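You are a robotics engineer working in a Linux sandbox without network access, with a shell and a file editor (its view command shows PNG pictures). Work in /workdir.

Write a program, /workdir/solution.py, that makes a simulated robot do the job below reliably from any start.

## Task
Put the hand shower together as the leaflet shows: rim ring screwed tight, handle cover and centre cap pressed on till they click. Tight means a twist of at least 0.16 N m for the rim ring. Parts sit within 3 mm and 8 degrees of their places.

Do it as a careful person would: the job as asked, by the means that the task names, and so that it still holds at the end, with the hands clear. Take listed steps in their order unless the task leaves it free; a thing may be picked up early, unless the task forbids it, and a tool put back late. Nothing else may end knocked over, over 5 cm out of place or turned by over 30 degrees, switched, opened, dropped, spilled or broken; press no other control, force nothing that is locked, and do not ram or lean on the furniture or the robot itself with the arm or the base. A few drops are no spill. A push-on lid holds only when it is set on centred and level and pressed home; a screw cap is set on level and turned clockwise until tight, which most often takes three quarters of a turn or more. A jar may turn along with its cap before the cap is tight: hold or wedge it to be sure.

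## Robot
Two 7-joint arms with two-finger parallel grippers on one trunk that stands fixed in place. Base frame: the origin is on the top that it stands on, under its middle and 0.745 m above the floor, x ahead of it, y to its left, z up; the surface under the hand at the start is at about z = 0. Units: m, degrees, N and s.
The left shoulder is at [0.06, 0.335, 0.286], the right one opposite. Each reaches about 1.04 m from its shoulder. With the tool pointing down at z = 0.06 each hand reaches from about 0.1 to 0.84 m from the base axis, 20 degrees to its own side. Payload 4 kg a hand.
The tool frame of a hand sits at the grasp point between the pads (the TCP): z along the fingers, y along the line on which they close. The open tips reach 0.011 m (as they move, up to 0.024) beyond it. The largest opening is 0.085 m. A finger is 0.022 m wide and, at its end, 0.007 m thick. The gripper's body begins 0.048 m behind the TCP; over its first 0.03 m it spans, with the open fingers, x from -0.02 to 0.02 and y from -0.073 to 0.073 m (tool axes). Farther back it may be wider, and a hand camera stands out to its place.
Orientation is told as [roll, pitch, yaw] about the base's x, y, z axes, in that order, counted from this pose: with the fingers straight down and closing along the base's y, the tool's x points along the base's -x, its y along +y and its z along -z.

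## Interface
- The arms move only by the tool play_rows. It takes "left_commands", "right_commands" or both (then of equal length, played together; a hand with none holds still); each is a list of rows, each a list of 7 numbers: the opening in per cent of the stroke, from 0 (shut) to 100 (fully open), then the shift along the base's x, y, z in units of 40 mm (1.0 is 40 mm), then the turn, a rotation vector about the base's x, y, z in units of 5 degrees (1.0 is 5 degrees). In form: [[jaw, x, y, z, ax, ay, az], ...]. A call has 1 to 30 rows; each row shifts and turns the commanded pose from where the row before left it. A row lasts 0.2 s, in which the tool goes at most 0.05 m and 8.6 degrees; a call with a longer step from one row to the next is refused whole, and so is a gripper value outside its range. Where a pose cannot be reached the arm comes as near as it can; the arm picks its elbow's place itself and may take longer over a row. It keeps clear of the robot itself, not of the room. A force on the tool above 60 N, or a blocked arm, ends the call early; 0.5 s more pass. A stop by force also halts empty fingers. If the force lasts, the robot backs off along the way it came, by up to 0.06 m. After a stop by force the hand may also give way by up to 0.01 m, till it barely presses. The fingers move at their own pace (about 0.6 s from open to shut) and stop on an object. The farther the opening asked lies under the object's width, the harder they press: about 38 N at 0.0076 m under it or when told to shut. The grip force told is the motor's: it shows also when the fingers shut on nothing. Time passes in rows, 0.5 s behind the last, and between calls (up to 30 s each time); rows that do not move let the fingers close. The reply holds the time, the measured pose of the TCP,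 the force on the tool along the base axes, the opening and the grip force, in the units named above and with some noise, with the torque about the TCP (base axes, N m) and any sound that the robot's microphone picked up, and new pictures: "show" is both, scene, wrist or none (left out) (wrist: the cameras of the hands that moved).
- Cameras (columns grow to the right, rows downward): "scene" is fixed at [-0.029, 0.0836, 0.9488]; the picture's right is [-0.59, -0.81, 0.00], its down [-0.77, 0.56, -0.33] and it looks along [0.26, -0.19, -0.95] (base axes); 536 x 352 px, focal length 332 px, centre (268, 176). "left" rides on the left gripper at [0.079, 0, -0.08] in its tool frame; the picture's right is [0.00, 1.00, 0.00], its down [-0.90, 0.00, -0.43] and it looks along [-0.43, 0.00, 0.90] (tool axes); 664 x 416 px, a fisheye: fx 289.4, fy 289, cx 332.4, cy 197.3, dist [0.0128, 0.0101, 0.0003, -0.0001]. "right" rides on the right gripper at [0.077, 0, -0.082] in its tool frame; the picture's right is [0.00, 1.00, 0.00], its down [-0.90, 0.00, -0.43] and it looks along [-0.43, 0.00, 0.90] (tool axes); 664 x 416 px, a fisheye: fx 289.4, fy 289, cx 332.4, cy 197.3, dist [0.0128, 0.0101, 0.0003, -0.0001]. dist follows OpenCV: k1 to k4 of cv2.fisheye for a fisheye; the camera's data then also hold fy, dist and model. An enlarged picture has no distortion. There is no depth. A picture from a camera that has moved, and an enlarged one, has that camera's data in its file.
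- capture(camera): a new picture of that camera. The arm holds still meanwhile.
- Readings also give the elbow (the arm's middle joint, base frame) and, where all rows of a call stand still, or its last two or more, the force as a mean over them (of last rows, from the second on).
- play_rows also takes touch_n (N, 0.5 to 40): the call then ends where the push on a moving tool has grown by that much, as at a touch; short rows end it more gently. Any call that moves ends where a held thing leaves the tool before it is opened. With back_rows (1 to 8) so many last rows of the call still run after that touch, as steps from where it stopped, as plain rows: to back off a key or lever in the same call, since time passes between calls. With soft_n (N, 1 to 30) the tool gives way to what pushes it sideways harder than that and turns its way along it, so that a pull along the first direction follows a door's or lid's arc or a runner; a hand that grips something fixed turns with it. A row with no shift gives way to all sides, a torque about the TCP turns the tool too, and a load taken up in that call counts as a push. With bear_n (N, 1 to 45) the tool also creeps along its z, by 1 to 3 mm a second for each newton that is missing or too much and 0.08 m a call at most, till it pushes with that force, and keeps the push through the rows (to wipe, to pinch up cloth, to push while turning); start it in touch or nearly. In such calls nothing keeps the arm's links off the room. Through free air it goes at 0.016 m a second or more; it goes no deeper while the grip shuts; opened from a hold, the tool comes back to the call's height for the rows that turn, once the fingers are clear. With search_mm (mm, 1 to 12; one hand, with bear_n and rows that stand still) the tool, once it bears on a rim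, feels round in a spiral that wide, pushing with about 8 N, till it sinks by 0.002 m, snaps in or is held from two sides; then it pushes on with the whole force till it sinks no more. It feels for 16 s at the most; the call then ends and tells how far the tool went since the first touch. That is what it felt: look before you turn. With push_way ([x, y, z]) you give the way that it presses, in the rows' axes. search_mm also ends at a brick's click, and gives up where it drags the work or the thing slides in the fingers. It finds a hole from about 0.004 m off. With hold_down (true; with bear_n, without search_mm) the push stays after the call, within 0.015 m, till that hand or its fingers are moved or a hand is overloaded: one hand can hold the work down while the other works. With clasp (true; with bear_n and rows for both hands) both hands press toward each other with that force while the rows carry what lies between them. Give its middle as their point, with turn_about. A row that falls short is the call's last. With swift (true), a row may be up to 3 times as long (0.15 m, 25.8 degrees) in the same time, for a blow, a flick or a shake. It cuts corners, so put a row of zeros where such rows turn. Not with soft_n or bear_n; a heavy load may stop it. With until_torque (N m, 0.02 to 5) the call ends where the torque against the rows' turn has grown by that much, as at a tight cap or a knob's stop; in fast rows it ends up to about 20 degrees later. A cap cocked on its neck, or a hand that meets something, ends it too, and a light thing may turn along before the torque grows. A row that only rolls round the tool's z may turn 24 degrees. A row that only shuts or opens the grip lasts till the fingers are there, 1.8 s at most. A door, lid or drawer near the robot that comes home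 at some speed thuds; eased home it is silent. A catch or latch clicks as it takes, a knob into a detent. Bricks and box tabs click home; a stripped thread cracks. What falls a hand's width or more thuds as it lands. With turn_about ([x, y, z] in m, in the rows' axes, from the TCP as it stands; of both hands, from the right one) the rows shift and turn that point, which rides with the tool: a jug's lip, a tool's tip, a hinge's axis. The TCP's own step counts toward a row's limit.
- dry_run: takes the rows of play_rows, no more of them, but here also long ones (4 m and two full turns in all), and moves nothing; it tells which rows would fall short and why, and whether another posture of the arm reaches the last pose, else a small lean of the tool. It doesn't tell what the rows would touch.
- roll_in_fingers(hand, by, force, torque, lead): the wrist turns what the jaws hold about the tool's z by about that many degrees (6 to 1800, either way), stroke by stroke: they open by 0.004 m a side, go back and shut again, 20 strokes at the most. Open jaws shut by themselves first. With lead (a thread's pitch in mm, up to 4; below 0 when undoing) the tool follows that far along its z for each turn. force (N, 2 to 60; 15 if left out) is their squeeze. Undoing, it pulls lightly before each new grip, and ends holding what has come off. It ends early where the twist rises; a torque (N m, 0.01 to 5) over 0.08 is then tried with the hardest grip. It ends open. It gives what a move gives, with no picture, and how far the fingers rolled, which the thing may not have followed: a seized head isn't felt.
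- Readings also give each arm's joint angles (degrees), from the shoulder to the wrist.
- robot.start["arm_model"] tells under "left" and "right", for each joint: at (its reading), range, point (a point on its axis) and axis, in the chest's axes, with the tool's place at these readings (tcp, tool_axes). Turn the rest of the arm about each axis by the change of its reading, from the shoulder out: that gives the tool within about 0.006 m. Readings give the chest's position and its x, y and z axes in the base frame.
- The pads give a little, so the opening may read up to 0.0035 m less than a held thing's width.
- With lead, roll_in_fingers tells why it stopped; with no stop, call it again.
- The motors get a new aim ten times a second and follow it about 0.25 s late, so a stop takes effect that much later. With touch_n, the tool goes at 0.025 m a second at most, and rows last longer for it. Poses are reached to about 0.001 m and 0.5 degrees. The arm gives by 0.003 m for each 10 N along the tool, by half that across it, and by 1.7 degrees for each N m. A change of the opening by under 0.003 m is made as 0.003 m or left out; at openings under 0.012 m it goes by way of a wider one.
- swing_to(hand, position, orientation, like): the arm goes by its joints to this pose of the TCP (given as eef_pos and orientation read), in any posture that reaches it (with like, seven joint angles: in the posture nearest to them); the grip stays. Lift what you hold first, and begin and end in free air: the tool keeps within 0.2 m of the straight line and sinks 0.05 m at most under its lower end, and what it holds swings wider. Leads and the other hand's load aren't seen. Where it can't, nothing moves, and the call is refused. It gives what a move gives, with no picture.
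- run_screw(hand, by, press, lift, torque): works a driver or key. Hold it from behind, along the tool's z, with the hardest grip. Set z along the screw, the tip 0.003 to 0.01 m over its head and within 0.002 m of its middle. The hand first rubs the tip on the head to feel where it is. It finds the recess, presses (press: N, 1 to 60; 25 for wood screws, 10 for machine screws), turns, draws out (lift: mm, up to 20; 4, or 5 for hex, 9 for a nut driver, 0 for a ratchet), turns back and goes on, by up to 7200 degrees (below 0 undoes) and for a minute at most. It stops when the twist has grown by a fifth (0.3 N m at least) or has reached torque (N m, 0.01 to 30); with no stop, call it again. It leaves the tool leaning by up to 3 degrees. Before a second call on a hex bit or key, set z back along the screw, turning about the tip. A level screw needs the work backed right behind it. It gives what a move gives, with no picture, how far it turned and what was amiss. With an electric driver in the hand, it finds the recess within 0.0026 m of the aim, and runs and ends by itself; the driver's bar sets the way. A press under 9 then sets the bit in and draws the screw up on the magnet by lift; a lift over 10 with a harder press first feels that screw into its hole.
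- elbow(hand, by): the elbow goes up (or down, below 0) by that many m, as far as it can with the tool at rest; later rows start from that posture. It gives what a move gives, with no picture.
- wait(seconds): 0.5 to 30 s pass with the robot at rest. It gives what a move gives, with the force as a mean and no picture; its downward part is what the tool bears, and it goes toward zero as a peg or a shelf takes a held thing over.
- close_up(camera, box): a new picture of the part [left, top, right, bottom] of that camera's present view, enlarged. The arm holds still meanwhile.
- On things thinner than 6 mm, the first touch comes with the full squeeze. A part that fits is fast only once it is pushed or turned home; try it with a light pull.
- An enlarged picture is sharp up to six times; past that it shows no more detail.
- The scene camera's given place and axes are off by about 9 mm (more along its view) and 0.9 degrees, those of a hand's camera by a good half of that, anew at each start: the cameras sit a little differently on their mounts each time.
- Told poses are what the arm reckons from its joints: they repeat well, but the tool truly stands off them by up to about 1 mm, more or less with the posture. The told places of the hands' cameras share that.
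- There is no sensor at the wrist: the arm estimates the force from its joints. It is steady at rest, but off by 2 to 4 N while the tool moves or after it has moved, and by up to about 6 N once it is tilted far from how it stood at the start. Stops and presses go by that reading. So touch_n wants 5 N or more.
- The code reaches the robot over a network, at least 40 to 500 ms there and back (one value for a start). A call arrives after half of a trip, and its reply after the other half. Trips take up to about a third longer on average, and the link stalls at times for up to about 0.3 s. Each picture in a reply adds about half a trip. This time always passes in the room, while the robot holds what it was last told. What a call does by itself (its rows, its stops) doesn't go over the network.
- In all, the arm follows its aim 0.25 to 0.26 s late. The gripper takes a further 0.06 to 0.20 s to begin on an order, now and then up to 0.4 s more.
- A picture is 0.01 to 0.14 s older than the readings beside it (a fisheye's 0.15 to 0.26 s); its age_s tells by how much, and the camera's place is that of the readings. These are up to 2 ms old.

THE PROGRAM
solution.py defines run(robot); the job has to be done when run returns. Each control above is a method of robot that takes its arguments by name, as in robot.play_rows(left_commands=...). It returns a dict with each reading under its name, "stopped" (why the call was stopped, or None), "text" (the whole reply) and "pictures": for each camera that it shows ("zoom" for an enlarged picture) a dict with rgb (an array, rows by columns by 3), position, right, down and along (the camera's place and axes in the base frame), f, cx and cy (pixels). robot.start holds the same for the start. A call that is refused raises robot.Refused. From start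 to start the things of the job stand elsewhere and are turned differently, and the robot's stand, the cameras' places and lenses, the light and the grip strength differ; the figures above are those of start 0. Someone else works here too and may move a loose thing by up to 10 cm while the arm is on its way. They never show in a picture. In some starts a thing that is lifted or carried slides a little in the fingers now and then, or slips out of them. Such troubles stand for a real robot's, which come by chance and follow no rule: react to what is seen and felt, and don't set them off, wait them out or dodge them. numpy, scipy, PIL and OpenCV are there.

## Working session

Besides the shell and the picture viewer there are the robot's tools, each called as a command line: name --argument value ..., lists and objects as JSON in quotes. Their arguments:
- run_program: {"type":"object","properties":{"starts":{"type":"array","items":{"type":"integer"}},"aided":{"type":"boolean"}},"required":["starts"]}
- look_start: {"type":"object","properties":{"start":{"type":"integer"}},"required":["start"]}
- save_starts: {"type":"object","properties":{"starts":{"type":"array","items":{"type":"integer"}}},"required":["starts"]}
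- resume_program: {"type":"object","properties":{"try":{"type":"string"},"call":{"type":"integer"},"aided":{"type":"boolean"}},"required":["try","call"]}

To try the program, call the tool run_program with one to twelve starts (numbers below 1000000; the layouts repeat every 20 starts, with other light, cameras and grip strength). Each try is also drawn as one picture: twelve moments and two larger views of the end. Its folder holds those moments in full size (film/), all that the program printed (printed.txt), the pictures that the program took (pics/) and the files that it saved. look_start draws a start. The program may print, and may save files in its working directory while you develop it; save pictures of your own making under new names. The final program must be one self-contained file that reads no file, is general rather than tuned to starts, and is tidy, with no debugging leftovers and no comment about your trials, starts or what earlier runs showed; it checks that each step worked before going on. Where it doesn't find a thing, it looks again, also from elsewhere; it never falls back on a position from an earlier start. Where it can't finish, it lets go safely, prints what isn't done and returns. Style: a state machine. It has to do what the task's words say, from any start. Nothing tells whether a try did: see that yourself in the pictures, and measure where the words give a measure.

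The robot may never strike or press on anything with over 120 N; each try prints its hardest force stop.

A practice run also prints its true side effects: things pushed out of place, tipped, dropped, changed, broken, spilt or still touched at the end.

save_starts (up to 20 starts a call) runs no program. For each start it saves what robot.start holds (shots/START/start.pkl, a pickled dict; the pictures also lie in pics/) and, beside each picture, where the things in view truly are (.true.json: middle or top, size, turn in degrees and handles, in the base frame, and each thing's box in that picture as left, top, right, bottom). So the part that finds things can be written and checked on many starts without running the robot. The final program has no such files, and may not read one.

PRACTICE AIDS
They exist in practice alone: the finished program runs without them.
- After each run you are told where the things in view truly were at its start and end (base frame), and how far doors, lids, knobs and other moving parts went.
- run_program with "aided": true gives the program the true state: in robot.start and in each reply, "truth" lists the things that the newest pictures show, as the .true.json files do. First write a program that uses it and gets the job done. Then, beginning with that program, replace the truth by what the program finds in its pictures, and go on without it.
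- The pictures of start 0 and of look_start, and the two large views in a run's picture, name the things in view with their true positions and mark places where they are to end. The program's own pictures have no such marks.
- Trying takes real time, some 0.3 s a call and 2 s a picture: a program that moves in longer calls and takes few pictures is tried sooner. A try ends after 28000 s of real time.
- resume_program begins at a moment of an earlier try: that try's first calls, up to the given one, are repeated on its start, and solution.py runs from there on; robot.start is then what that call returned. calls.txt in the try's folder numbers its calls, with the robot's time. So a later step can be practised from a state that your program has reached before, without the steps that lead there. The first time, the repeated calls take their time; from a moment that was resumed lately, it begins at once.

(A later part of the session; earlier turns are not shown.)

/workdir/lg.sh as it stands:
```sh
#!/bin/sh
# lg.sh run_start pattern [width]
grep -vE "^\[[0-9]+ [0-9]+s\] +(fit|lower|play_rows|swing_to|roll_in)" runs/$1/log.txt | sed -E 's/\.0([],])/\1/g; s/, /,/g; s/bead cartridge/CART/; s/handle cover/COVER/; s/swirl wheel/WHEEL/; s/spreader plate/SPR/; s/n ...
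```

```bash
cd /workdir; sed -n 346,680p src/70_job.py
```

```text
        self.use(grasp.hand)
        self.blocked.append(grasp)
        self.look_from(guess.centre, TRAVEL_Z, grasp.heading, gap=STROKE)
        self.blocked.pop()
        pose = self.inspect(guess)
        if pose is None:
            self.refuted.append(self.lying.pop(kind).centre[:2])
            self.looks += len(self.refuted) > 1
            raise Trouble('it is not where it was seen')
        in_place = np.linalg.norm((pose.centre - self.seat.centre)[:2]) < 4 * MM and pose.tilt < 15
        if in_place and not self.rejected and kind is not RING:
            del self.lying[kind]
            return State.CHECK
        self.lying[kind] = pose
        self.grasp = self.choose_grasp(pose)
        if self.grasp.hand is not grasp.hand or np.linalg.norm((pose.centre - guess.centre)[:2]) > 15 * MM:
            return State.APPROACH
        return State.PICK

    def pick(self):
        hand, kind, grasp, pose = self.hand, self.kind, self.grasp, self.lying[self.kind]
        pinch, place = kind is SEAL, grasp.place
        opened = tip_length(grasp.opening) - tip_length(grasp.width)
        force = TOUCH + 2 * min(len(self.blocked), 3)
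        self.blocked.append(grasp)
        if grasp.lean != UPRIGHT:
            self.go(heading=grasp.heading, gap=grasp.opening)
        self.go(place[:2], hand.aim[2], grasp.heading, gap=grasp.opening, lean=grasp.lean)
        hand.arrive(place[:2], place[2] + opened + max(16 * MM, 32 * MM - grasp.tips))
        if hand.lower(place[2] - 3 * MM * pinch, 2 * MM, force) and hand.place[2] > place[2]:
            if hand.place[2] - place[2] - opened > max(0.0, BOARD_TOP * (pose.slant > 10) - grasp.tips) + 3 * MM:
                raise Trouble('the fingers met something on their way down')
            hand.move(z=hand.aim[2] - opened)
        hand.grip(0.0)
        if abs(hand.gap - grasp.width) > min((7 if pose.slant > 10 else 4) * MM, grasp.width / 2):
            hand.grip(grasp.opening)
            raise Trouble('the fingers did not close on it')
        self.blocked.pop()
        if LEVEL < pose.slant < 75:
            self.taken += stones(pose, (0, 0), (0, 0), kind.size[0] / 2, 20)
        plain = pose.tilt <= LEVEL and hand.lean == UPRIGHT and grasp.width < 70 * MM
        middle = hand.tool.local(pose.centre)
        if plain or not pinch:
            middle[1] = np.sign(middle[1]) * SEAL_WALL_RADIUS * pinch
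        self.held, self.held_gap = Pose(middle, Rotation.identity() if plain else hand.turn.inv() * pose.turn), hand.gap
        del self.lying[kind]
        if kind is RING and self.on_seat(pose) and pose.centre[2] < RING.entered * MM and pose.tilt < 10:
            if not self.rejected:
                return State.TIGHTEN
            hand.screw(-1080.0)
        self.refuted, self.handled, self.placed, self.screwed, self.rejected = [], True, False, False, False
        for other in self.hands:
            other.snapped = False
        self.go(z=hand.aim[2] + 27 * MM, step=0.01, rest=1)
        self.rise()
        return State.ALIGN if plain and np.isfinite(self.seat_strain(hand)) else State.SET_ASIDE

    def free_spots(self, obstacles):
        """Places on the board as (cost, xy), best first: clear ones that suit this hand and one that reaches the seat."""
        hand, board, placer, options = self.hand, self.board, self.placer(), []
        radius = max(self.kind.size[0] * MM / 2, 0.042 * (self.kind is SEAL), 0.025)
        for u, v in product(range(-255, 256, 15), range(-105, 106, 15)):
            xy = board.xy(u, v)
            room = min(room_at(at(xy, BOARD_TOP + MM)[None], obstacles), 0.3 - abs(u) * MM, 0.135 - abs(v) * MM) - radius
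            cost = crowding(room - 18 * MM) + 10 * np.linalg.norm(xy - hand.place[:2])
            options.append((cost + sum(strain(other, xy, other.azimuth(xy), 0.65) for other in (hand, placer)), xy))
        return sorted(options, key=lambda option: option[0])

    def resting_place(self, lean):
        """Where the held part is to lie, and how the hand stands to lay it there with this lean."""
        hand, held, obstacles, placer = self.hand, self.held, self.obstacles(), self.placer()
        leaning = about_z(0.0, lean)
        up = (leaning * held.turn).apply([0.0, 0.0, 1.0])
        topple = 0.35 * self.kind.size[0] * MM * (1 - up[2]) * (up[2] > 0.05) * at(way(bearing(up)), 0.0)
        offset = topple - leaning.apply(held.centre + [0.0, 0.0, tip_length(hand.gap)])
        tips, best = BOARD_TOP + dip(lean, hand.gap), (np.inf, None, None)
        for cost, spot in self.free_spots(obstacles):
            for heading in range(0, 360, 15) if cost + 1 < best[0] else ():
                grasp = Grasp(spot + about_z(heading).apply(offset)[:2], heading, tips, hand.gap, lean=lean)
                awkward = max(grasp.strain(hand), strain(hand, grasp.place, heading))
                total = cost + 3 * (min(awkward, 100.0) + min(strain(placer, spot, heading), 1.0))
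                if total < best[0]:
                    best = min(best, (total + grasp.crowding(obstacles), spot, grasp), key=lambda option: option[0])
        if best[1] is None:
            raise Trouble('there is no room for it')
        return best[1:]

    def set_aside(self):
        """Lays the held part on a clear place of the board to be taken anew, upright or nearer to that than it was."""
        hand, kind, held = self.hand, self.kind, self.held
        tilt = Pose(hand.place, hand.turn * held.turn).tilt
        lean = righting(kind, held, hand.gap) if tilt > STEEP else hand.lean
        spot, grasp = self.resting_place(lean)
        taken, self.taken = self.taken, self.taken + stones(Pose.flat(spot, 0.0), (0, 0), (0, 0), 20, 30)
        self.go(grasp.place[:2], heading=grasp.heading, lean=UPRIGHT if tilt > STEEP else lean)
        self.go(lean=lean)
        level = max(BOARD_TOP + half_height(kind, hand.turn * held.turn) - hand.turn.apply(held.centre)[2], grasp.place[2] - MM)
        self.go(z=level + 22 * MM, step=0.015)
        hand.lower(grasp.place[2] - 4 * MM, 2 * MM)
        if hand.place[2] > level + (7 if tilt < 20 else 18) * MM:
            raise Trouble('the place for it is taken')
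        self.held, self.taken = None, taken
        self.asides += 1
        left = Pose(hand.tool.carry(held.centre), hand.turn * held.turn)
        self.lying[kind] = left if left.slant > 86 else Pose.flat(spot, BOARD_TOP + kind.size[2] * MM / 2, left.yaw)
        self.rise(hand.gap + 11 * MM)
        return State.APPROACH

    def viewpoint(self):
        """Where the hand stops to look at the seat: beside it, with the held part over clear board."""
        hand, seat, obstacles = self.hand, self.seat.centre[:2], self.obstacles()
        if self.kind.long:
            heading = self.seat_heading(hand)
            options = [(seat - 0.072 * way(heading) + side * way(heading + 90), heading) for side in (-0.05, 0.05)]
        else:
            options = [(seat - 0.07 * way(heading), heading) for heading in hand.azimuth(seat) + np.arange(-75, 76, 15)]

        def cost(option):
            xy, heading = option
            under = Pose.flat(xy, 0.0, heading).carry(self.held.centre * [1.0, 1.0, 0.0]) + [0.0, 0.0, BOARD_TOP + MM]
            short = max(self.kind.size[1] * MM / 2 + 5 * MM - room_at(under[None], obstacles), 0.0)
            return short / (5 * MM) + min(strain(hand, xy, heading), 100.0) + 30 * np.linalg.norm(xy - hand.place[:2])

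        return min(options, key=cost)

    def find_seat(self):
        """Looks past the held part at the place where it belongs, and renews the body's pose."""
        hand, kind = self.hand, self.kind
        xy, heading = self.viewpoint()
        self.look_from(xy, TRAVEL_Z, heading)
        if kind.long:
            guess = Pose(at(self.seat.centre, WALL_TOP), self.body.turn)
            picture = hand.view(guess.centre, 0.058)
            rough = sweep([picture], CHANNEL, turned(guess, np.arange(-2, 2.1, 0.5)), 5, 0.3)
            rough = Pose(guess.carry(np.clip(guess.local(rough.centre), [-MM, -1, 0], [MM, 1, 0])), rough.turn)
            sighting = settle([picture], CHANNEL, rough, (1, 1, 0, 0, 0, 1), (1.2, 0.7, 0.5), guess.turn)
        else:
            picture = hand.view(self.body.centre, 0.042)
            rough = sweep([picture], self.cup_shape, [self.body], 8, 0.3)
            sighting = settle([picture], self.cup_shape, rough, (1, 1, 0, 0, 0, 0), (0.5, 0.4))
        if sighting.support < 0.4:
            self.body = None
            raise Trouble('the shower body is not where it was')
        self.body = Pose(at(sighting.pose.xy(-CHANNEL_ON_BODY[0] * kind.long, 0), RIM_TOP), sighting.pose.turn)

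    def measure_held(self):
        """Measures how the part sits in the fingers. Returns whether it is level and held deep enough."""
        hand, kind, shape = self.hand, self.kind, self.kind.shaded or self.kind.shape
        guess = Pose(hand.tool.carry(self.held.centre), hand.turn)
        picture = hand.view(guess.centre, kind.size[0] * MM / 2 + 0.012)
        rough = sweep([picture], shape, along_sight(picture, guess, (0, -2, 2, 4, 6, 8)), 6, 0.5)
        free = settle([picture], shape, rough, (2, 2, 3, 3 * (kind is SEAL), 4, 2 * kind.long), frame=hand.turn)
        if free.support < 0.7 * kind.sure:
            return False
        pose = free.pose
        sight = pose.centre - picture.place
        drop = guess.centre[2] - pose.centre[2]
        if abs(drop) < 2.5 * MM and pose.tilt < 3:
            pose = Pose.flat(pose.centre + 0.6 * sight * drop / sight[2], pose.centre[2] + 0.6 * drop, pose.yaw)
            pose = settle([picture], shape, pose, (1, 1, 0, 0, 0, kind.long), (0.6, 0.5)).pose
        self.held = Pose(hand.tool.local(pose.centre), hand.turn.inv() * pose.turn)
        return pose.tilt < (3.5 if kind.long else 5) and pose.centre[2] + kind.size[2] * MM / 2 > hand.tips + 2 * MM

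    def align(self):
        """Carries the part to the body, and measures both."""
        self.find_seat()
        return State.INSERT if self.measure_held() or self.asides % 4 == 3 else State.SET_ASIDE

    def entered(self):
        self.confirm_hold()
        return self.hand.place[2] + self.held.centre[2] < self.kind.entered * MM

    def insert(self):
        """Lowers the part into its place, feeling for the way in if it catches."""
        hand, kind, seat, held = self.hand, self.kind, self.seat, self.held
        heading = hand.heading
        if kind.long:
            heading += wrap(2 * (seat.yaw - held.yaw - heading)) / 2
        xy = seat.centre[:2] - about_z(heading).apply(held.centre)[:2]
        self.go(xy, TRAVEL_Z, heading)
        for shift in (0, 1, -1, 2, -2, 3, -3) if kind.long else (0,):
            hand.arrive(xy + shift * MM * way(heading), (kind.entry + 3) * MM - held.centre[2])
            self.confirm_hold()
            hand.lower(max((kind.seat - 3) * MM - held.centre[2], hand.aim[2] - 30 * MM))
            if self.entered():
                break
        if not kind.long and not self.entered():
            hand.move(rest=2, bear_n=20.0 if kind is CAP else 10.0, search_mm=3.0)
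            hand.resync()
        if not self.entered():
            self.misses += 1
            raise Trouble('it does not go in')
        if kind is RING:
            return State.TIGHTEN
        self.held, self.placed = None, True
        self.rise(hand.gap + 10 * MM)
        return State.PRESS if kind.clicks and not self.clicked else State.CHECK

    def tighten(self):
        """Screws the ring down till its twist rises, and rises again at once."""
        hand, self.held, self.placed = self.hand, None, True
        for _ in range(7):
            if hand.screw(420.0) < 30 and 'twist' in hand.text:
                self.screwed = True
                self.rise()
                return State.CHECK
        self.reject(self.seat, 'it does not get tight')

    def feel_top(self):
        """Lowers the fingertips onto the part in its place. Returns how much too high they stop."""
        hand, kind, xy = self.hand, self.kind, self.seat.centre[:2]
        tip = tip_length(kind.probe * MM)
        top = (kind.seat + kind.size[2] / 2) * MM + tip - TIP_GIVE
        self.go(xy, TRAVEL_Z, self.seat_heading(hand), gap=kind.probe * MM, rest=2)
        hand.arrive(xy, 70 * MM + tip)
        for force in (TOUCH, 2 * TOUCH):
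            if not hand.lower(top - 5 * MM, 2 * MM, force) or hand.place[2] < top + SEATED:
                break
        return hand.place[2] - top

    def reject(self, pose, why):
        """Marks the part in its place to be taken out again."""
        self.lying[self.kind], self.placed, self.rejected = pose, False, True
        raise Trouble(why)

    def press(self):
        """Presses the part home with the shut fingers, harder step by step, till it snaps."""
        hand = self.hand
        excess = self.feel_top()
        if MISSING < excess < 7 * MM:
            idle, limit = hand.push, hand.aim[2] - 25 * MM
            while not self.clicked and hand.push - idle < 50 and hand.aim[2] > limit:
                if hand.move(z=hand.aim[2] - (3.0 if hand.push - idle < 35 else 1.2) * MM, step=1.5 * MM, rest=1):
                    break
        self.rise()
        if self.clicked:
            return State.CHECK
        self.presses += 1
        if excess > MISSING and self.presses % 2 == 0:
            self.reject(self.seat, 'it does not click')
        raise Trouble('it does not click')

    def check(self):
        """Feels whether the part sits at its height, and is fastened if it has to be."""
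        kind = self.kind
        self.use(self.placer())
        if kind is SEAL:
            return State.CHECK_SEAL
        excess = self.feel_top()
        self.rise()
        self.placed = excess > MISSING
        if not self.placed:
            raise Trouble('it is not in its place')
        if kind.clicks and not self.clicked and excess < 7 * MM:
            return State.PRESS
        pose = Pose(self.seat.centre + [0.0, 0.0, excess], self.seat.turn)
        if kind is RING and not self.screwed and excess < 7 * MM:
            self.lying[kind], self.placed = pose, False
            return State.APPROACH
        if excess > SEATED:
            self.reject(pose, 'it does not sit right')
        return self.next_part()

    def check_seal(self):
        """Looks whether the seal lies round the cup. If one side has caught on the rim, the fingers spread it off."""
        hand, seat = self.hand, self.seat
        heading = self.seat_heading(hand)
        self.look_from(seat.centre[:2] - 0.06 * way(heading), TRAVEL_Z, heading, gap=STROKE)
        pose = self.inspect(seat)
        self.placed = pose is not None
        if not self.placed:
            raise Trouble('it is not in its place')
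        offset = pose.centre - seat.centre
        if np.linalg.norm(offset) < SEATED and pose.tilt <= LEVEL:
            return self.next_part()
        self.misses += 1
        if self.misses % 4 == 0 or not self.on_seat(pose):
            self.reject(pose, 'it does not sit right')
        across = bearing(pose.up if pose.tilt > LEVEL else offset) + 90
        heading = min((across, across + 180), key=lambda h: abs(hand.roll(seat.centre, h)))
        self.go(seat.centre[:2], TRAVEL_Z, heading, gap=11 * MM, rest=2)
        hand.arrive(seat.centre[:2], 66 * MM + tip_length(11 * MM))
        hand.lower(47 * MM + tip_length(11 * MM))
        hand.move(z=hand.aim[2] - 1.5 * MM, gap=38 * MM, rest=3)
        self.rise(20 * MM)
        return State.CHECK_SEAL

    def next_part(self):
        self.todo.pop(0)
        self.begin_part()
        return State.APPROACH if self.todo else State.FINISH

    def get_clear(self):
        """Goes up from the board; fingers that do not hold the part open first."""
        hand = self.hand
        hand.refresh()
        if not self.holding():
            self.held = None
            if hand.gap < STROKE - 20 * MM and not hand.parked:
                hand.grip(hand.gap + 10 * MM)
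        self.rise()

    def recover(self):
        """Gets clear, and goes on from what the hand holds."""
        self.get_clear()
        if self.body is None:
            return State.FIND_BOARD
        if self.held is not None:
            return State.ALIGN if self.misses % 2 and self.held.tilt <= LEVEL else State.SET_ASIDE
        return State.APPROACH

    def put_down(self):
        """Lays down what is held: on a clear place, or else right under the hand."""
        if self.held is not None and self.body is not None:
            with suppress(Trouble, self.robot.Refused):
                self.set_aside()
        if self.held is not None:
            self.hand.lower(tip_length(self.hand.gap), 4 * MM)
            self.held = None
            self.rise(self.hand.gap + 10 * MM)

    def finish(self):
        """Lets go of anything that is held, clears the hands away and tells what is not done."""
        for step in (self.get_clear, self.put_down, self.hand.park):
            with suppress(Trouble, self.robot.Refused):
                step()
        print('Not done: ' + ', '.join(kind.name for kind in self.todo) if self.todo else 'The hand shower is assembled.')


def run(robot):
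    Job(robot).run()
```

```bash
cd /workdir; cat src/90_dev.py; ./lg.sh 043_start107 SEAL | head -40
```

```text
# ======== development hooks
import pickle as _pk
_LOG=open('log.txt','w'); _N=[0]; _J=[None]; _T={}; _CLK=[0]; _CALLS=[0]
def _log(*a): print(f'[{_CALLS[0]} {_CLK[0]:.0f}s]',*a,file=_LOG,flush=True)
def _mm(v,d=1): return np.round(np.asarray(v)*1000,d).tolist()
class _Robot:
    def __init__(s,r): s._r=r; s.start=r.start; s.Refused=r.Refused
    def __getattr__(s,n):
        f=getattr(s._r,n)
        def g(**k):
            r=f(**k); _CALLS[0]+=1; _CLK[0]=r.get('clock',_CLK[0])
            for t in r.get('truth') or []: _T[t['name']]=t
            extra=[l for l in r['text'].split('\n') if not re.match(r'(clock|left_|right_|chest|picture|scene|left|right|zoom|truth|stops so far)',l) and l.strip()]
            if n not in('capture','close_up') and (extra or r['stopped']): _log('   ',n,{a:b for a,b in k.items() if 'commands' not in a and a not in('like',)},'->',' | '.join(extra)[:330])
            return r
        return g
class _Plain(_Robot):
    def __getattr__(s,n): return getattr(s._r,n)
_settle=settle
def settle(pictures,shape,start,*a,**k):
    s=_settle(pictures,shape,start,*a,**k); _LAST.append((pictures,shape,s)); return s
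_LAST=[]
def _dump(tag):
    seen={}
    for pictures,shape,s in _LAST:
        for p in pictures: seen[id(p)]=(p,shape,s)
    for p,shape,s in seen.values():
        if type(p) is not Picture: continue
        im=np.ascontiguousarray(p.rgb[...,::-1].copy())
        for e in shape:
            for q in traced(p,e,s.pose)[1]:
                if abs(q).max()<1e4: cv2.circle(im,(int(q[0]*8),int(q[1]*8)),7,(0,255,255),-1,cv2.LINE_AA,3)
        _N[0]+=1; cv2.imwrite(f'o{_N[0]:03d}_{tag}.jpg',im)
        _pk.dump(dict(rgb=cv2.imencode('.png',p.rgb)[1],f=p.f,fy=p.fy,cx=p.cx,cy=p.cy,dist=p.dist,place=p.place,axes=p.axes,tint=p.tint,centre=s.pose.centre,quat=s.pose.turn.as_quat(),truth=dict(_T),tool=(_J[0].hand.place,_J[0].hand.turn.as_quat(),_J[0].hand.gap)),open(f'o{_N[0]:03d}_{tag}.pkl','wb')) if KEEP else None
    for pictures,shape,s in _LAST[-3:]:
        _log(f'      fit {tag} o{_N[0]:03d} c={_mm(s.pose.centre)} tilt={s.pose.tilt:.1f} yaw={s.pose.yaw:.1f} sup={s.support:.2f}')
    _LAST.clear()
def _truth(k):
    t=_T.get(k.name); return '' if not t else f"TRUE {_mm(t.get('centre',[0,0,0]),0)} tilt {t['tilt']} yaw {t['yaw']}"
def _hook(name):
    f=getattr(Job,name)
    def g(s,*a,**k):
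        _J[0]=s; kind=s.todo[0] if s.todo else CAP; r=None
        try:
            r=f(s,*a,**k); return r
        except Exception as e:
            r=f'!! {e}'; raise
        finally:
            if name=='calibrate': del _LAST[:-1]
            _dump(name+'_'+kind.name.split()[0]+kind.name.split()[1][0]); h=s.hand; x=''
            if name=='calibrate' and h.mount is not None: x=f'mount {_mm(h.mount[:3])} {np.round(np.degrees(h.mount[3:]),2).tolist()}'
            if name=='approach' and s.grasp: x=f'grasp {s.grasp.hand.side} hd {s.grasp.heading:.0f} tips {s.grasp.tips*1000:.1f} cost {s.grasp.cost:.1f}'
            if name in('pick','measure_held') and s.held: x=f'held {_mm(s.held.centre)} tilt {s.held.tilt:.1f} yaw {s.held.yaw:.1f}'
            if name=='survey': x=str({k.name[:6]:_mm(p.centre[:2],0) for k,p in s.lying.items()})
            if name=='feel_top' and isinstance(r,float): r=round(r*1000,1)
            if name=='find_seat' and s.body: x=f'seat {_mm(s.seat.centre)}'
            _log(f"{name} {kind.name} -> {getattr(r,'name',r) if not isinstance(r,Pose) else 'pose'} | {h.side[0]} {_mm(h.place)} hd {h.heading:.0f} gap {h.gap*1000:.1f} {x} {_truth(kind)}")
    setattr(Job,name,g)
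for _n in [s.name.lower() for s in State]+['calibrate','confirm','find_seat','measure_held','feel_top']:
    if _n!='align': _hook(_n)
_lower=Hand.lower
def _lw(s,z,*a):
    p=s.place.copy(); r=_lower(s,z,*a); j=_J[0]
    _log(f'      lower from {_mm(p)} to {z*1000:.1f}: touch={r} at {_mm(s.place)} tips {s.tips*1000:.1f}'+(f' part z {(s.place[2]+j.held.centre[2])*1000:.1f}' if j and j.held else '')); return r
Hand.lower=_lw
KEEP=False
_VIEWS=[]
_view=Hand.view
def _vw(s,*a):
    p=_view(s,*a); _VIEWS.append(p); del _VIEWS[:-6]; return p
Hand.view=_vw
def _ser(p): return dict(rgb=cv2.imencode('.png',p.rgb)[1],f=p.f,fy=p.fy,cx=p.cx,cy=p.cy,dist=p.dist,place=p.place,axes=p.axes,tint=p.tint)
def _ps(p): return None if p is None else (p.centre,p.turn.as_quat())
def _save(tag,s,**k):
    _N[0]+=1; _pk.dump(dict(kind=s.kind.name,pics=[_ser(p) for p in _VIEWS],truth=dict(_T),body=_ps(s.body),todo=[k.name for k in s.todo],lying={k.name:_ps(p) for k,p in s.lying.items()},**k),open(f'd{_N[0]:03d}_{tag}.pkl','wb')); return _N[0]
class _Skip(Exception): pass
_inspect=Job.inspect
def _insp(s,guess):
    _VIEWS.clear(); r=_inspect(s,guess); k=s.kind; t=_T.get(k.name)
    if not(s.handled or len(_VIEWS)>1 or MOVE): return r
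    n=_save('inspect',s,guess=_ps(guess),result=_ps(r))
    if not t: return r
    c=np.array(t['centre']); tilt=t['tilt'] if k is not CARTRIDGE else (r.tilt if r else 0)
    if k is SEAL: tilt=min(tilt,180-tilt)
    near=np.linalg.norm((c-guess.centre)[:2])<.035
    ok=(r is None and not near) or (r is not None and np.linalg.norm(r.centre-c)<.004 and abs(r.tilt-tilt)<10)
    _log(f"  INSPECT d{n:03d} {k.name} {'ok' if ok else 'WRONG'} views {len(_VIEWS)} got {r and _mm(r.centre)} {r and round(r.tilt)} true {_mm(c,0)} {t['tilt']} body {_mm(s.body.local(c)[:2],0)}")
    if ok or not ASSIST: return r
    if not near: return None
    if tilt>120 and k is not CAP:
        if k in(COVER,RING): raise _Skip()
        tilt=180-tilt
    if k.long: ps=[Pose(c,about_z(t['yaw'],(ro,pi))) for ro in ((0,) if k is CARTRIDGE else range(-120,121,10)) for pi in range(-60,61,5)]; ps=[p for p in ps if k is CARTRIDGE or abs(p.tilt-tilt)<6]
    else: ps=[turned(Pose.flat(c,c[2]),[tilt],at(way(a),0.))[0] for a in range(0,360,10)]
    shape=(Outline(drum(k.size[0]/2,-k.size[2]/2,k.size[2]/2-1),'grey'),) if k.shade=='grey' else k.shape
    return sweep(_VIEWS[-2:],shape,ps,1,1.)
Job.inspect=_insp
_survey=Job.survey
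def _sv(s):
    _VIEWS.clear()
    try: r=_survey(s)
    except Trouble: r=None
    k=s.kind; t=_T.get(k.name)
    if s.handled and t:
        del _VIEWS[:max(0,[i for i,p in enumerate(_VIEWS) if p.dist is not None][-1])]; del _VIEWS[1:]
        n=_save('survey',s); c=np.array(t['centre']); g=s.lying.get(k)
        ok=g is not None and np.linalg.norm((g.centre-c)[:2])<.015
        _log(f"  SURVEY d{n:03d} {k.name} {'ok' if ok else 'WRONG'} got {g and _mm(g.centre[:2],0)} yaw {g and round(g.yaw)} true {_mm(c,0)} tilt {t['tilt']} yaw {t['yaw']}")
        if not ok and ASSIST: s.lying[k]=Pose.flat(c,.025,t['yaw']); return State.APPROACH
    if r is None: raise Trouble('it is not in view')
    return r
Job.survey=_sv
_align=Job.align; _DROPS={}; _RNG=[None]
def _al(s):
    k,h,g=s.kind,s.hand,_RNG[0]
    if _DROPS.get(k,0)>=DROPS or g.random()<.15: return _align(s)
    _DROPS[k]=_DROPS.get(k,0)+1; x=g.random(); d=way(g.uniform(0,360))
    others=[p.centre[:2] for p in s.lying.values()]+[s.board.xy(*STAND_ON_BOARD)]
    if x<.5: target=s.body.xy(0,0)+way(g.uniform(0,360))*np.sqrt(g.random())*(.032+k.size[1]*.0005)
    elif x<.7: target=s.body.xy(g.uniform(40,150),g.uniform(-25,25))
    else: target=others[g.integers(len(others))]+way(g.uniform(0,360))*np.sqrt(g.random())*(.022+k.size[1]*.0005)
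    target=h.within(target-h.turn.apply(s.held.centre)[:2],.29,.67); hd=h.azimuth(target)+g.uniform(-60,60)*(k is not SEAL)
    s.go(target-.035*d,TRAVEL_Z,hd); h.move(target+.035*d,gap=h.gap+.004); h.grip(0.); h.grip(0.)
    t=_T.get(k.name); _log(f'  DROP {k.name} at body {_mm(s.body.local(at(target,0))[:2],0)}')
    s.confirm_hold(); return _align(s)
Job.align=_al
def run(robot):
    if 'scene' not in (robot.start.get('pictures') or {}):
        st=dict(robot.wait(seconds=.5)); st['pictures']={c:robot.capture(camera=c)['pictures'][c] for c in('left','right','scene')}; robot=_Robot(robot); robot.start=st; robot.__class__=_Plain
    _RNG[0]=np.random.default_rng(int(robot.start['pictures']['scene']['rgb'].sum())+SEED)
    j=Job(_Robot(robot)); j.todo=j.todo[FIRST:LAST]; j.handled=HANDLED; j.run()
def _run(s):
    state=State.FIND_BOARD
    while s.todo:
        s.visits+=1; skip=False
        try: state=getattr(s,state.name.lower())()
        except (Trouble,s.robot.Refused) as e: _log('TROUBLE',s.kind.name,e); s.troubles+=1; state=State.RECOVER
        except _Skip: skip=True
        if s.todo and (skip or s.troubles>9 or s.visits>80):
            t=_T.get(s.kind.name); print('SKIPPED',s.kind.name,'flipped' if skip else ''); _log('SKIPPED',s.kind.name)
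            for step in (s.get_clear,s.put_down):
                with suppress(Trouble,s.robot.Refused): step()
            s.lying.pop(s.kind,None)
            if s.kind in(WHEEL,SPREADER,NOZZLE): s.todo=[s.kind]
            state=s.next_part()
    s.finish()
FLIP=False; DROPS=0; ASSIST=False; FIRST=0; SEED=0; LAST=8; HANDLED=False
MOVE=''
#MODE
if DROPS: Job.run=_run

if FLIP:
    _INV=[True]; _i2=Job.inspect; _p2=Job.pick
    def _insp2(s,g):
        r=_i2(s,g)
        return Pose(r.centre,r.turn*about_z(0.,(180.,0.))) if r is not None and _INV[0] else r
    def _pick2(s):
        if s.lying[s.kind].tilt>LEVEL: return _p2(s)
        t=_T.get(s.kind.name); print(s.kind.name,'inverted' if _INV[0] else 'restored','true tilt',t and t['tilt'],'asides',s.asides,'troubles',s.troubles); _log('PHASE')
        _INV[0]=not _INV[0]; s.asides=0
        if not _INV[0]: return State.SURVEY
        _DONE[s.kind]=s.lying[s.kind]; return s.next_part()
    _DONE={}; _o2=Job.obstacles
    def _obs2(s,stand=True): return np.vstack([_o2(s,stand)]+[footprint(k,p) for k,p in _DONE.items()])
    def _run2(s):
        s.todo=[k for k in PARTS if k.name.split()[-1] in FLIP or k.name.split()[0] in FLIP]; s.todo+=[k for k in PARTS if k not in s.todo]; n=len(PARTS)-len(FLIP.split()); state=State.FIND_BOARD
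        while len(s.todo)>n:
            s.visits+=1
            try: state=getattr(s,state.name.lower())()
            except (Trouble,s.robot.Refused) as e: _log('TROUBLE',s.kind.name,e); s.troubles+=1; state=State.RECOVER
            if s.troubles>5 or s.visits>45:
                print('GAVE UP',s.kind.name,_INV[0]); _INV[0]=True
                for step in (s.get_clear,s.put_down):
                    with suppress(Trouble,s.robot.Refused): step()
                state=s.next_part()
        s.finish()
    Job.inspect,Job.pick,Job.obstacles,Job.run=_insp2,_pick2,_obs2,_run2; Job.cup_shape=OPEN_CUP

if MOVE:
    _OUT={}; _o3=Job.obstacles
    def _obs3(s,stand=True): return np.vstack([_o3(s,stand)]+[footprint(k,p) for k,p in _OUT.items() if k is not s.kind])
    def _lay(s,xy,hd,floor):
        h=s.hand; c=s.held.centre
        s.go(xy-about_z(hd).apply(c)[:2],heading=hd); z=floor+half_height(s.kind,h.turn*s.held.turn)-h.turn.apply(c)[2]
        s.go(z=z+.02,step=.02); h.lower(z-.003,2*MM); _OUT[s.kind]=Pose.flat(xy,.01,hd); s.held=None; s.rise(h.gap+.011)
    def _grab(s,limit):
        state=State.APPROACH if s.body else State.FIND_BOARD
        while state is not State.ALIGN and s.troubles<=limit and s.visits<30:
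            s.visits+=1
            try: state=getattr(s,state.name.lower())()
            except (Trouble,s.robot.Refused) as e: _log('TROUBLE',s.kind.name,e); s.troubles+=1; state=State.RECOVER
        return state is State.ALIGN
    def _run3(s):
        g=_RNG[0]; names=[k for k in PARTS if k.name.split()[-1] in MOVE or k.name.split()[0] in MOVE]; rest=[k for k in PARTS if k not in names]
        s.todo=names+rest
        for k in names:
            if _grab(s,4):
                ob=np.vstack([_obs3(s)]); best=None
                for _ in range(3000):
                    u,v=g.uniform(-380,380),g.uniform(-215,215); xy=s.board.xy(u,v); hd=s.hand.azimuth(xy)+g.uniform(-60,60)
                    if not k.size[0]*MM/2+.003<s.outside(xy)<.09 or (u>270 and v>0) or min(xy[0],.62-xy[0])<.06: continue
                    if strain(s.hand,xy,hd)>1.5 or room_at(at(xy,.013)[None],ob)<k.size[0]*MM/2+.02: continue
                    if Grasp(xy,hd,.013,s.hand.gap).crowding(ob)>0: continue
                    best=xy,hd; break
                try: _lay(s,*best,0.); _log('LAID',k.name,round(u),round(v),_truth(k))
                except Trouble as e: _log('TROUBLE laying',e); s.get_clear(); s.put_down()
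            s.next_part()
        s.todo=names+rest; s.lying={}; _log('PHASE')
        for k in names:
            ok=_grab(s,5); print(k.name,'picked' if ok else 'FAILED','troubles',s.troubles,_mm(s.board.local(_OUT[k].centre)[:2],0) if k in _OUT else None)
            with suppress(Trouble):
                if ok: _lay(s,s.hand.tool.carry(s.held.centre)[:2],s.hand.heading,BOARD_TOP*(s.outside(s.hand.place)<0))
            s.lying.pop(k,None); s.next_part()
            if not s.todo: break
        s.finish()
    Job.obstacles,Job.run=_obs3,_run3; Job.cup_shape=OPEN_CUP
[95 227s]   INSPECT d017 SEAL ok views 1 got [177.4,-13.4,22] 0 true [177,-14,22] 0 body [-190,-26]
[95 227s] approach SEAL -> PICK | r [178.6,-10,105.2] hd 30 gap 85.1 grasp right hd 45 tips 20.0 cost 0.1 TRUE [177,-14,22] tilt 0 yaw -45.0
[106 247s] pick SEAL -> SET_ASIDE | r [205.7,-42.5,105.8] hd 45 gap 5.3 held [-0.1,22.7,-38.2] tilt 35.3 yaw -39.4 TRUE [177,-15,88] tilt 1 yaw -46.0
[113 262s] set_aside SEAL -> APPROACH | r [455.3,-169.6,106.5] hd 15 gap 16.1  TRUE [444,-131,14] tilt 0 yaw -75.0
[115 263s]   INSPECT d019 SEAL ok views 1 got [444.6,-130.6,14] 0 true [444,-131,14] 0 body [81,81]
[115 263s] approach SEAL -> PICK | r [443.9,-131,103.4] hd 15 gap 85.1 grasp right hd 15 tips 11.7 cost 0.1 TRUE [444,-131,14] tilt 0 yaw -75.0
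[126 283s] pick SEAL -> ALIGN | r [451.3,-156.2,104.7] hd 15 gap 4.6 held [-0.1,27.1,-23] tilt 0.0 yaw 0.0 TRUE [444,-130,82] tilt 0 yaw -76.0
[131 296s] LAID SEAL -315 197 TRUE [287,220,2] tilt 0 yaw 10.0
[237 531s] approach SEAL -> SURVEY | r [388.6,-446.5,105.5] hd -10 gap 56.0 grasp right hd 350 tips 3.0 cost 0.2 TRUE [287,220,2] tilt 0 yaw 10.0
[240 535s] confirm SEAL -> True | r [346.8,-161.9,309.3] hd 45 gap 84.7  TRUE [287,220,2] tilt 0 yaw 10.0
[241 535s] confirm SEAL -> True | r [346.8,-161.9,309.3] hd 45 gap 84.7  TRUE [287,220,2] tilt 0 yaw 10.0
[241 535s] survey SEAL -> !! it is not in view | r [346.8,-161.9,309.3] hd 45 gap 84.7 {'rim ri': [529,-481],'centre': [513,-430],'swirl ': [242,104]} TRUE [287,220,2] tilt 0 yaw 10.0
[241 535s] TROUBLE SEAL it is not in view
[243 540s] recover SEAL -> APPROACH | r [346.6,-161.7,309.3] hd 45 gap 84.7  TRUE [287,220,2] tilt 0 yaw 10.0
[243 540s] approach SEAL -> SURVEY | r [346.6,-161.7,309.3] hd 45 gap 84.7 grasp right hd 350 tips 3.0 cost 0.2 TRUE [287,220,2] tilt 0 yaw 10.0
[245 542s] survey SEAL -> !! it is not in view | r [382.6,-127.4,340.1] hd 45 gap 84.7 {'rim ri': [529,-481],'centre': [513,-430],'swirl ': [242,104]} TRUE [287,220,2] tilt 0 yaw 10.0
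[245 542s] TROUBLE SEAL it is not in view
[247 546s] recover SEAL -> APPROACH | r [382.7,-127.6,340.3] hd 45 gap 84.7  TRUE [287,220,2] tilt 0 yaw 10.0
[247 546s] approach SEAL -> SURVEY | r [382.7,-127.6,340.3] hd 45 gap 84.7 grasp right hd 350 tips 3.0 cost 0.2 TRUE [287,220,2] tilt 0 yaw 10.0
[249 548s] survey SEAL -> !! it is not in view | r [248.9,64.6,300.7] hd 45 gap 84.7 {'rim ri': [529,-481],'centre': [513,-430],'swirl ': [242,104]} TRUE [287,220,2] tilt 0 yaw 10.0
[249 548s] TROUBLE SEAL it is not in view
[251 552s] recover SEAL -> APPROACH | r [249,64.7,300.9] hd 45 gap 84.7  TRUE [287,220,2] tilt 0 yaw 10.0
[251 552s] approach SEAL -> SURVEY | r [249,64.7,300.9] hd 45 gap 84.7 grasp right hd 350 tips 3.0 cost 0.2 TRUE [287,220,2] tilt 0 yaw 10.0
[253 556s] survey SEAL -> !! it is not in view | r [574,-262.1,299.1] hd 45 gap 85.1 {'rim ri': [529,-481],'centre': [513,-430],'swirl ': [242,104]} TRUE [287,220,2] tilt 0 yaw 10.0
[253 556s] TROUBLE SEAL it is not in view
[255 559s] recover SEAL -> APPROACH | r [573.8,-262,299.1] hd 45 gap 85.1  TRUE [287,220,2] tilt 0 yaw 10.0
[255 559s] approach SEAL -> SURVEY | r [573.8,-262,299.1] hd 45 gap 85.1 grasp right hd 350 tips 3.0 cost 0.2 TRUE [287,220,2] tilt 0 yaw 10.0
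[258 562s] confirm SEAL -> True | r [347.9,-162.1,309.9] hd 45 gap 84.7  TRUE [287,220,2] tilt 0 yaw 10.0
[259 562s] confirm SEAL -> True | r [347.9,-162.1,309.9] hd 45 gap 84.7  TRUE [287,220,2] tilt 0 yaw 10.0
[259 562s] survey SEAL -> !! it is not in view | r [347.9,-162.1,309.9] hd 45 gap 84.7 {'rim ri': [529,-481],'centre': [513,-430],'swirl ': [242,104]} TRUE [287,220,2] tilt 0 yaw 10.0
[259 562s] TROUBLE SEAL it is not in view
[261 568s] recover SEAL -> APPROACH | r [348.1,-162.1,309.8] hd 45 gap 84.7  TRUE [287,220,2] tilt 0 yaw 10.0
[261 568s] approach SEAL -> SURVEY | r [348.1,-162.1,309.8] hd 45 gap 84.7 grasp right hd 350 tips 3.0 cost 0.2 TRUE [287,220,2] tilt 0 yaw 10.0
[263 570s] survey SEAL -> !! it is not in view | r [382.8,-127.2,340.7] hd 45 gap 84.7 {'rim ri': [529,-481],'centre': [513,-430],'swirl ': [242,104]} TRUE [287,220,2] tilt 0 yaw 10.0
[263 570s] TROUBLE SEAL it is not in view
```

```bash
cd /workdir; cat t30.py t32.py op.py rl.py; ls runs/043_start107 | head -30; ls runs/043_start107/pics | wc -l
```

```text
"blot search on stored survey pictures"
from rl import *
import sys
def pic(q): return Picture(dict(rgb=cv2.imdecode(q['rgb'],1),f=q['f'],fy=q['fy'],cx=q['cx'],cy=q['cy'],dist=q['dist'],model='fisheye' if q['dist'] is not None else None,position=q['place'],right=q['axes'][:,0],down=q['axes'][:,1],along=q['axes'][:,2]),None,q['tint'])
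def job(d):
    j=Job.__new__(Job); j.body=Pose(d['body'][0],Rotation.from_quat(d['body'][1])); j.todo=[q for q in PARTS if q.name in d['todo']]
    j.lying={k:Pose(v[0],Rotation.from_quat(v[1])) for k in PARTS for n,v in d['lying'].items() if n==k.name and n!=d['kind']}; return j
def cases():
    for f in sorted(glob.glob('runs/*/d*_survey.pkl')):
        d=pickle.load(open(f,'rb')); k=next(k for k in PARTS if k.name==d['kind'])
        if k.shade!='grey': continue
        j=job(d); j.todo=[k]+[q for q in j.todo if q is not k]
        yield f[5:8]+f[14:16]+f[18:21],j,k,pic(d['pics'][0]),np.array(d['truth'][k.name]['centre']),d['truth'][k.name]['tilt']
    for n in '364 372 379 387 395 410'.split():
        p=Picture(raw(f'runs/039_start122/pics/{n}_left.png')); j=Job.__new__(Job); j.body=Pose.flat((.293,-.166),RIM_TOP,-45); j.todo=[RING,CAP]; j.lying={CAP:Pose.flat((.476,-.217),.018)}
        z=Picture(raw('runs/039_start122/pics/334_zoom.png'))
        b=np.median(p.colours(j.body.carry(disc_patch(42,60,-32))),axis=0); p.tint=BOARD_COLOUR/(b/b.sum())
        yield '122_'+n,j,RING,p,np.array([.293,-.166,.043]),0
if __name__=='__main__':
    ims=[]
    for name,j,k,p,c,tilt in cases():
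        board=j.board; plan=Plan([p],Pose.flat(board.centre,.02,board.yaw),(.31,.14),MM)
        if name[:3]=='122' or len(ims)<6 and hash(name)%5==0:
            g=plan.shade('grey')[...,0]; e=np.linalg.norm(np.gradient(blurred(plan.shade('light'),1.)[...,0]),axis=0)
            det=ramp(blurred(e,3.),.012,.025)
            ims.append(np.hstack([np.clip(plan.rgb[...,::-1],0,255)]+[np.repeat(x[...,None],3,2)*255 for x in (g,g*det)]).astype(np.uint8))
    cv2.imwrite('v/c.png',cv2.resize(np.vstack(ims[:4]+ims[-6::2]),None,fx=.8,fy=.8,interpolation=cv2.INTER_AREA))
from t30 import *
run='042_start135'; M=mounts(run); tint=tint_of(run,'l'); ims=[]
board=Pose.flat((.368,-.141),0,-45)
fs=[f for f in sorted(glob.glob(f'runs/{run}/pics/*_left.png'))][-4:]
for f in fs:
    p=Picture(raw(f),M['l'],tint); plan=Plan(p,Pose.flat(board.centre,.02,board.yaw),(.44,.3),MM)
    print(f,[(round(s,2),mm(board.local(at(xy,0))[:2],0)) for s,xy,y in plan.search(WHEEL,[0.],True,4)])
    ims.append(np.clip(plan.rgb[...,::-1],0,255).astype(np.uint8))
cv2.imwrite('v/c.png',cv2.resize(np.vstack([np.hstack(ims[:2]),np.hstack(ims[2:])]),None,fx=.8,fy=.8,interpolation=cv2.INTER_AREA))
import json
for s in range(100,120):
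    t={x['name']:x for f in glob.glob(f'shots/{s}/pics/*scene*.true.json') for x in (lambda j: j if isinstance(j,list) else j.get('things',[]))(json.load(open(f)))}
    if 'hand shower leaflet' in t and 'hand shower board' in t:
        b=t['hand shower board']; l=t['hand shower leaflet']; B=Pose.flat(b.get('centre',b.get('middle')),0,b['yaw'])
        print(s,mm(B.local(np.array(l['centre']))[:2],0),round(l['yaw']-b['yaw']),l.get('size'),end=' | ')
import pickle,glob,re as _re
exec(''.join(open(f).read() for f in sorted(glob.glob('/workdir/src/[1-7]0_*.py'))))
def load(f):
    d=pickle.load(open(f,'rb'))
    p=Picture(dict(rgb=cv2.imdecode(d['rgb'],1),f=d['f'],fy=d['fy'],cx=d['cx'],cy=d['cy'],dist=d['dist'],model='fisheye' if d['dist'] is not None else None,position=d['place'],right=d['axes'][:,0],down=d['axes'][:,1],along=d['axes'][:,2]),None,d['tint'])
    return p,d
def kind_of(f):
    tag=f.split('_')[-1][:-4]
    return next(k for k in PARTS if k.name.split()[0]+k.name.split()[1][0]==tag)
def mm(v,d=1): return np.round(np.asarray(v)*1000,d).tolist()
def draw(p,shape,pose,col=(0,255,255),im=None):
    im=np.ascontiguousarray(p.rgb[...,::-1].copy()) if im is None else im
    for e in shape:
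        for q in traced(p,e,pose)[1]:
            if abs(q).max()<1e4: cv2.circle(im,(int(q[0]*8),int(q[1]*8)),7,col,-1,cv2.LINE_AA,3)
    return im
"load pictures of a run with the mount/tint that the program had"
from op import *
import json,re,os
def mounts(run):
    m={}
    for l in open(f'runs/{run}/log.txt'):
        x=re.match(r'\[.*?\] calibrate .*\| (\w) .*mount (\[.*?\]) (\[.*?\])',l)
        if x: m[x[1]]=np.r_[np.array(eval(x[2]))*MM,np.radians(eval(x[3]))]
    return m
def raw(f):
    j=json.load(open(f[:-4]+'.json')); j['rgb']=cv2.imread(f)[...,::-1]; return j
def events(run,pattern):
    "(match, picture files of the calls since the previous state line)"
    calls=open(f'runs/{run}/calls.txt').read().split('\n'); pics=sorted(glob.glob(f'runs/{run}/pics/*.png'))[3:]
    nums=[int(c.split()[0]) for c in calls if re.search('capture|close_up',c)]
    assert len(nums)==len(pics),(len(nums),len(pics))
    by=dict(zip(nums,pics)); last=0
    for l in open(f'runs/{run}/log.txt'):
        x=re.match(r'\[(\d+) \d+s\] (\w+) ',l)
        if not x: continue
        n=int(x[1]); m=re.search(pattern,l)
        if m: yield m,[by[k] for k in range(last+1,n+1) if k in by]
        last=n
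def tint_of(run,side):
    for m,fs in events(run,r'\] calibrate .*\| '+side+r' (\[.*?\])'):
        p=Picture(raw(fs[-4])); c=np.array(eval(m[1]))*MM; c[2]=RIM_TOP
        b=np.median(p.colours(c+disc_patch(42,60,-32)),axis=0); return BOARD_COLOUR/(b/b.sum())
calls.txt
d005_inspect.pkl
d011_inspect.pkl
d013_inspect.pkl
d015_inspect.pkl
d017_inspect.pkl
d019_inspect.pkl
d021_inspect.pkl
d023_inspect.pkl
d032_inspect.pkl
d034_inspect.pkl
d037_inspect.pkl
d039_inspect.pkl
d045_inspect.pkl
d047_inspect.pkl
d049_inspect.pkl
film
film.png
log.txt
o001_calibrate_beadc.jpg
o001_calibrate_beadc.pkl
o002_calibrate_beadc.jpg
o002_calibrate_beadc.pkl
o003_calibrate_beadc.jpg
o003_calibrate_beadc.pkl
o004_calibrate_beadc.jpg
o004_calibrate_beadc.pkl
o006_approach_beadc.jpg
o006_approach_beadc.pkl
o007_calibrate_handlec.jpg
94
```

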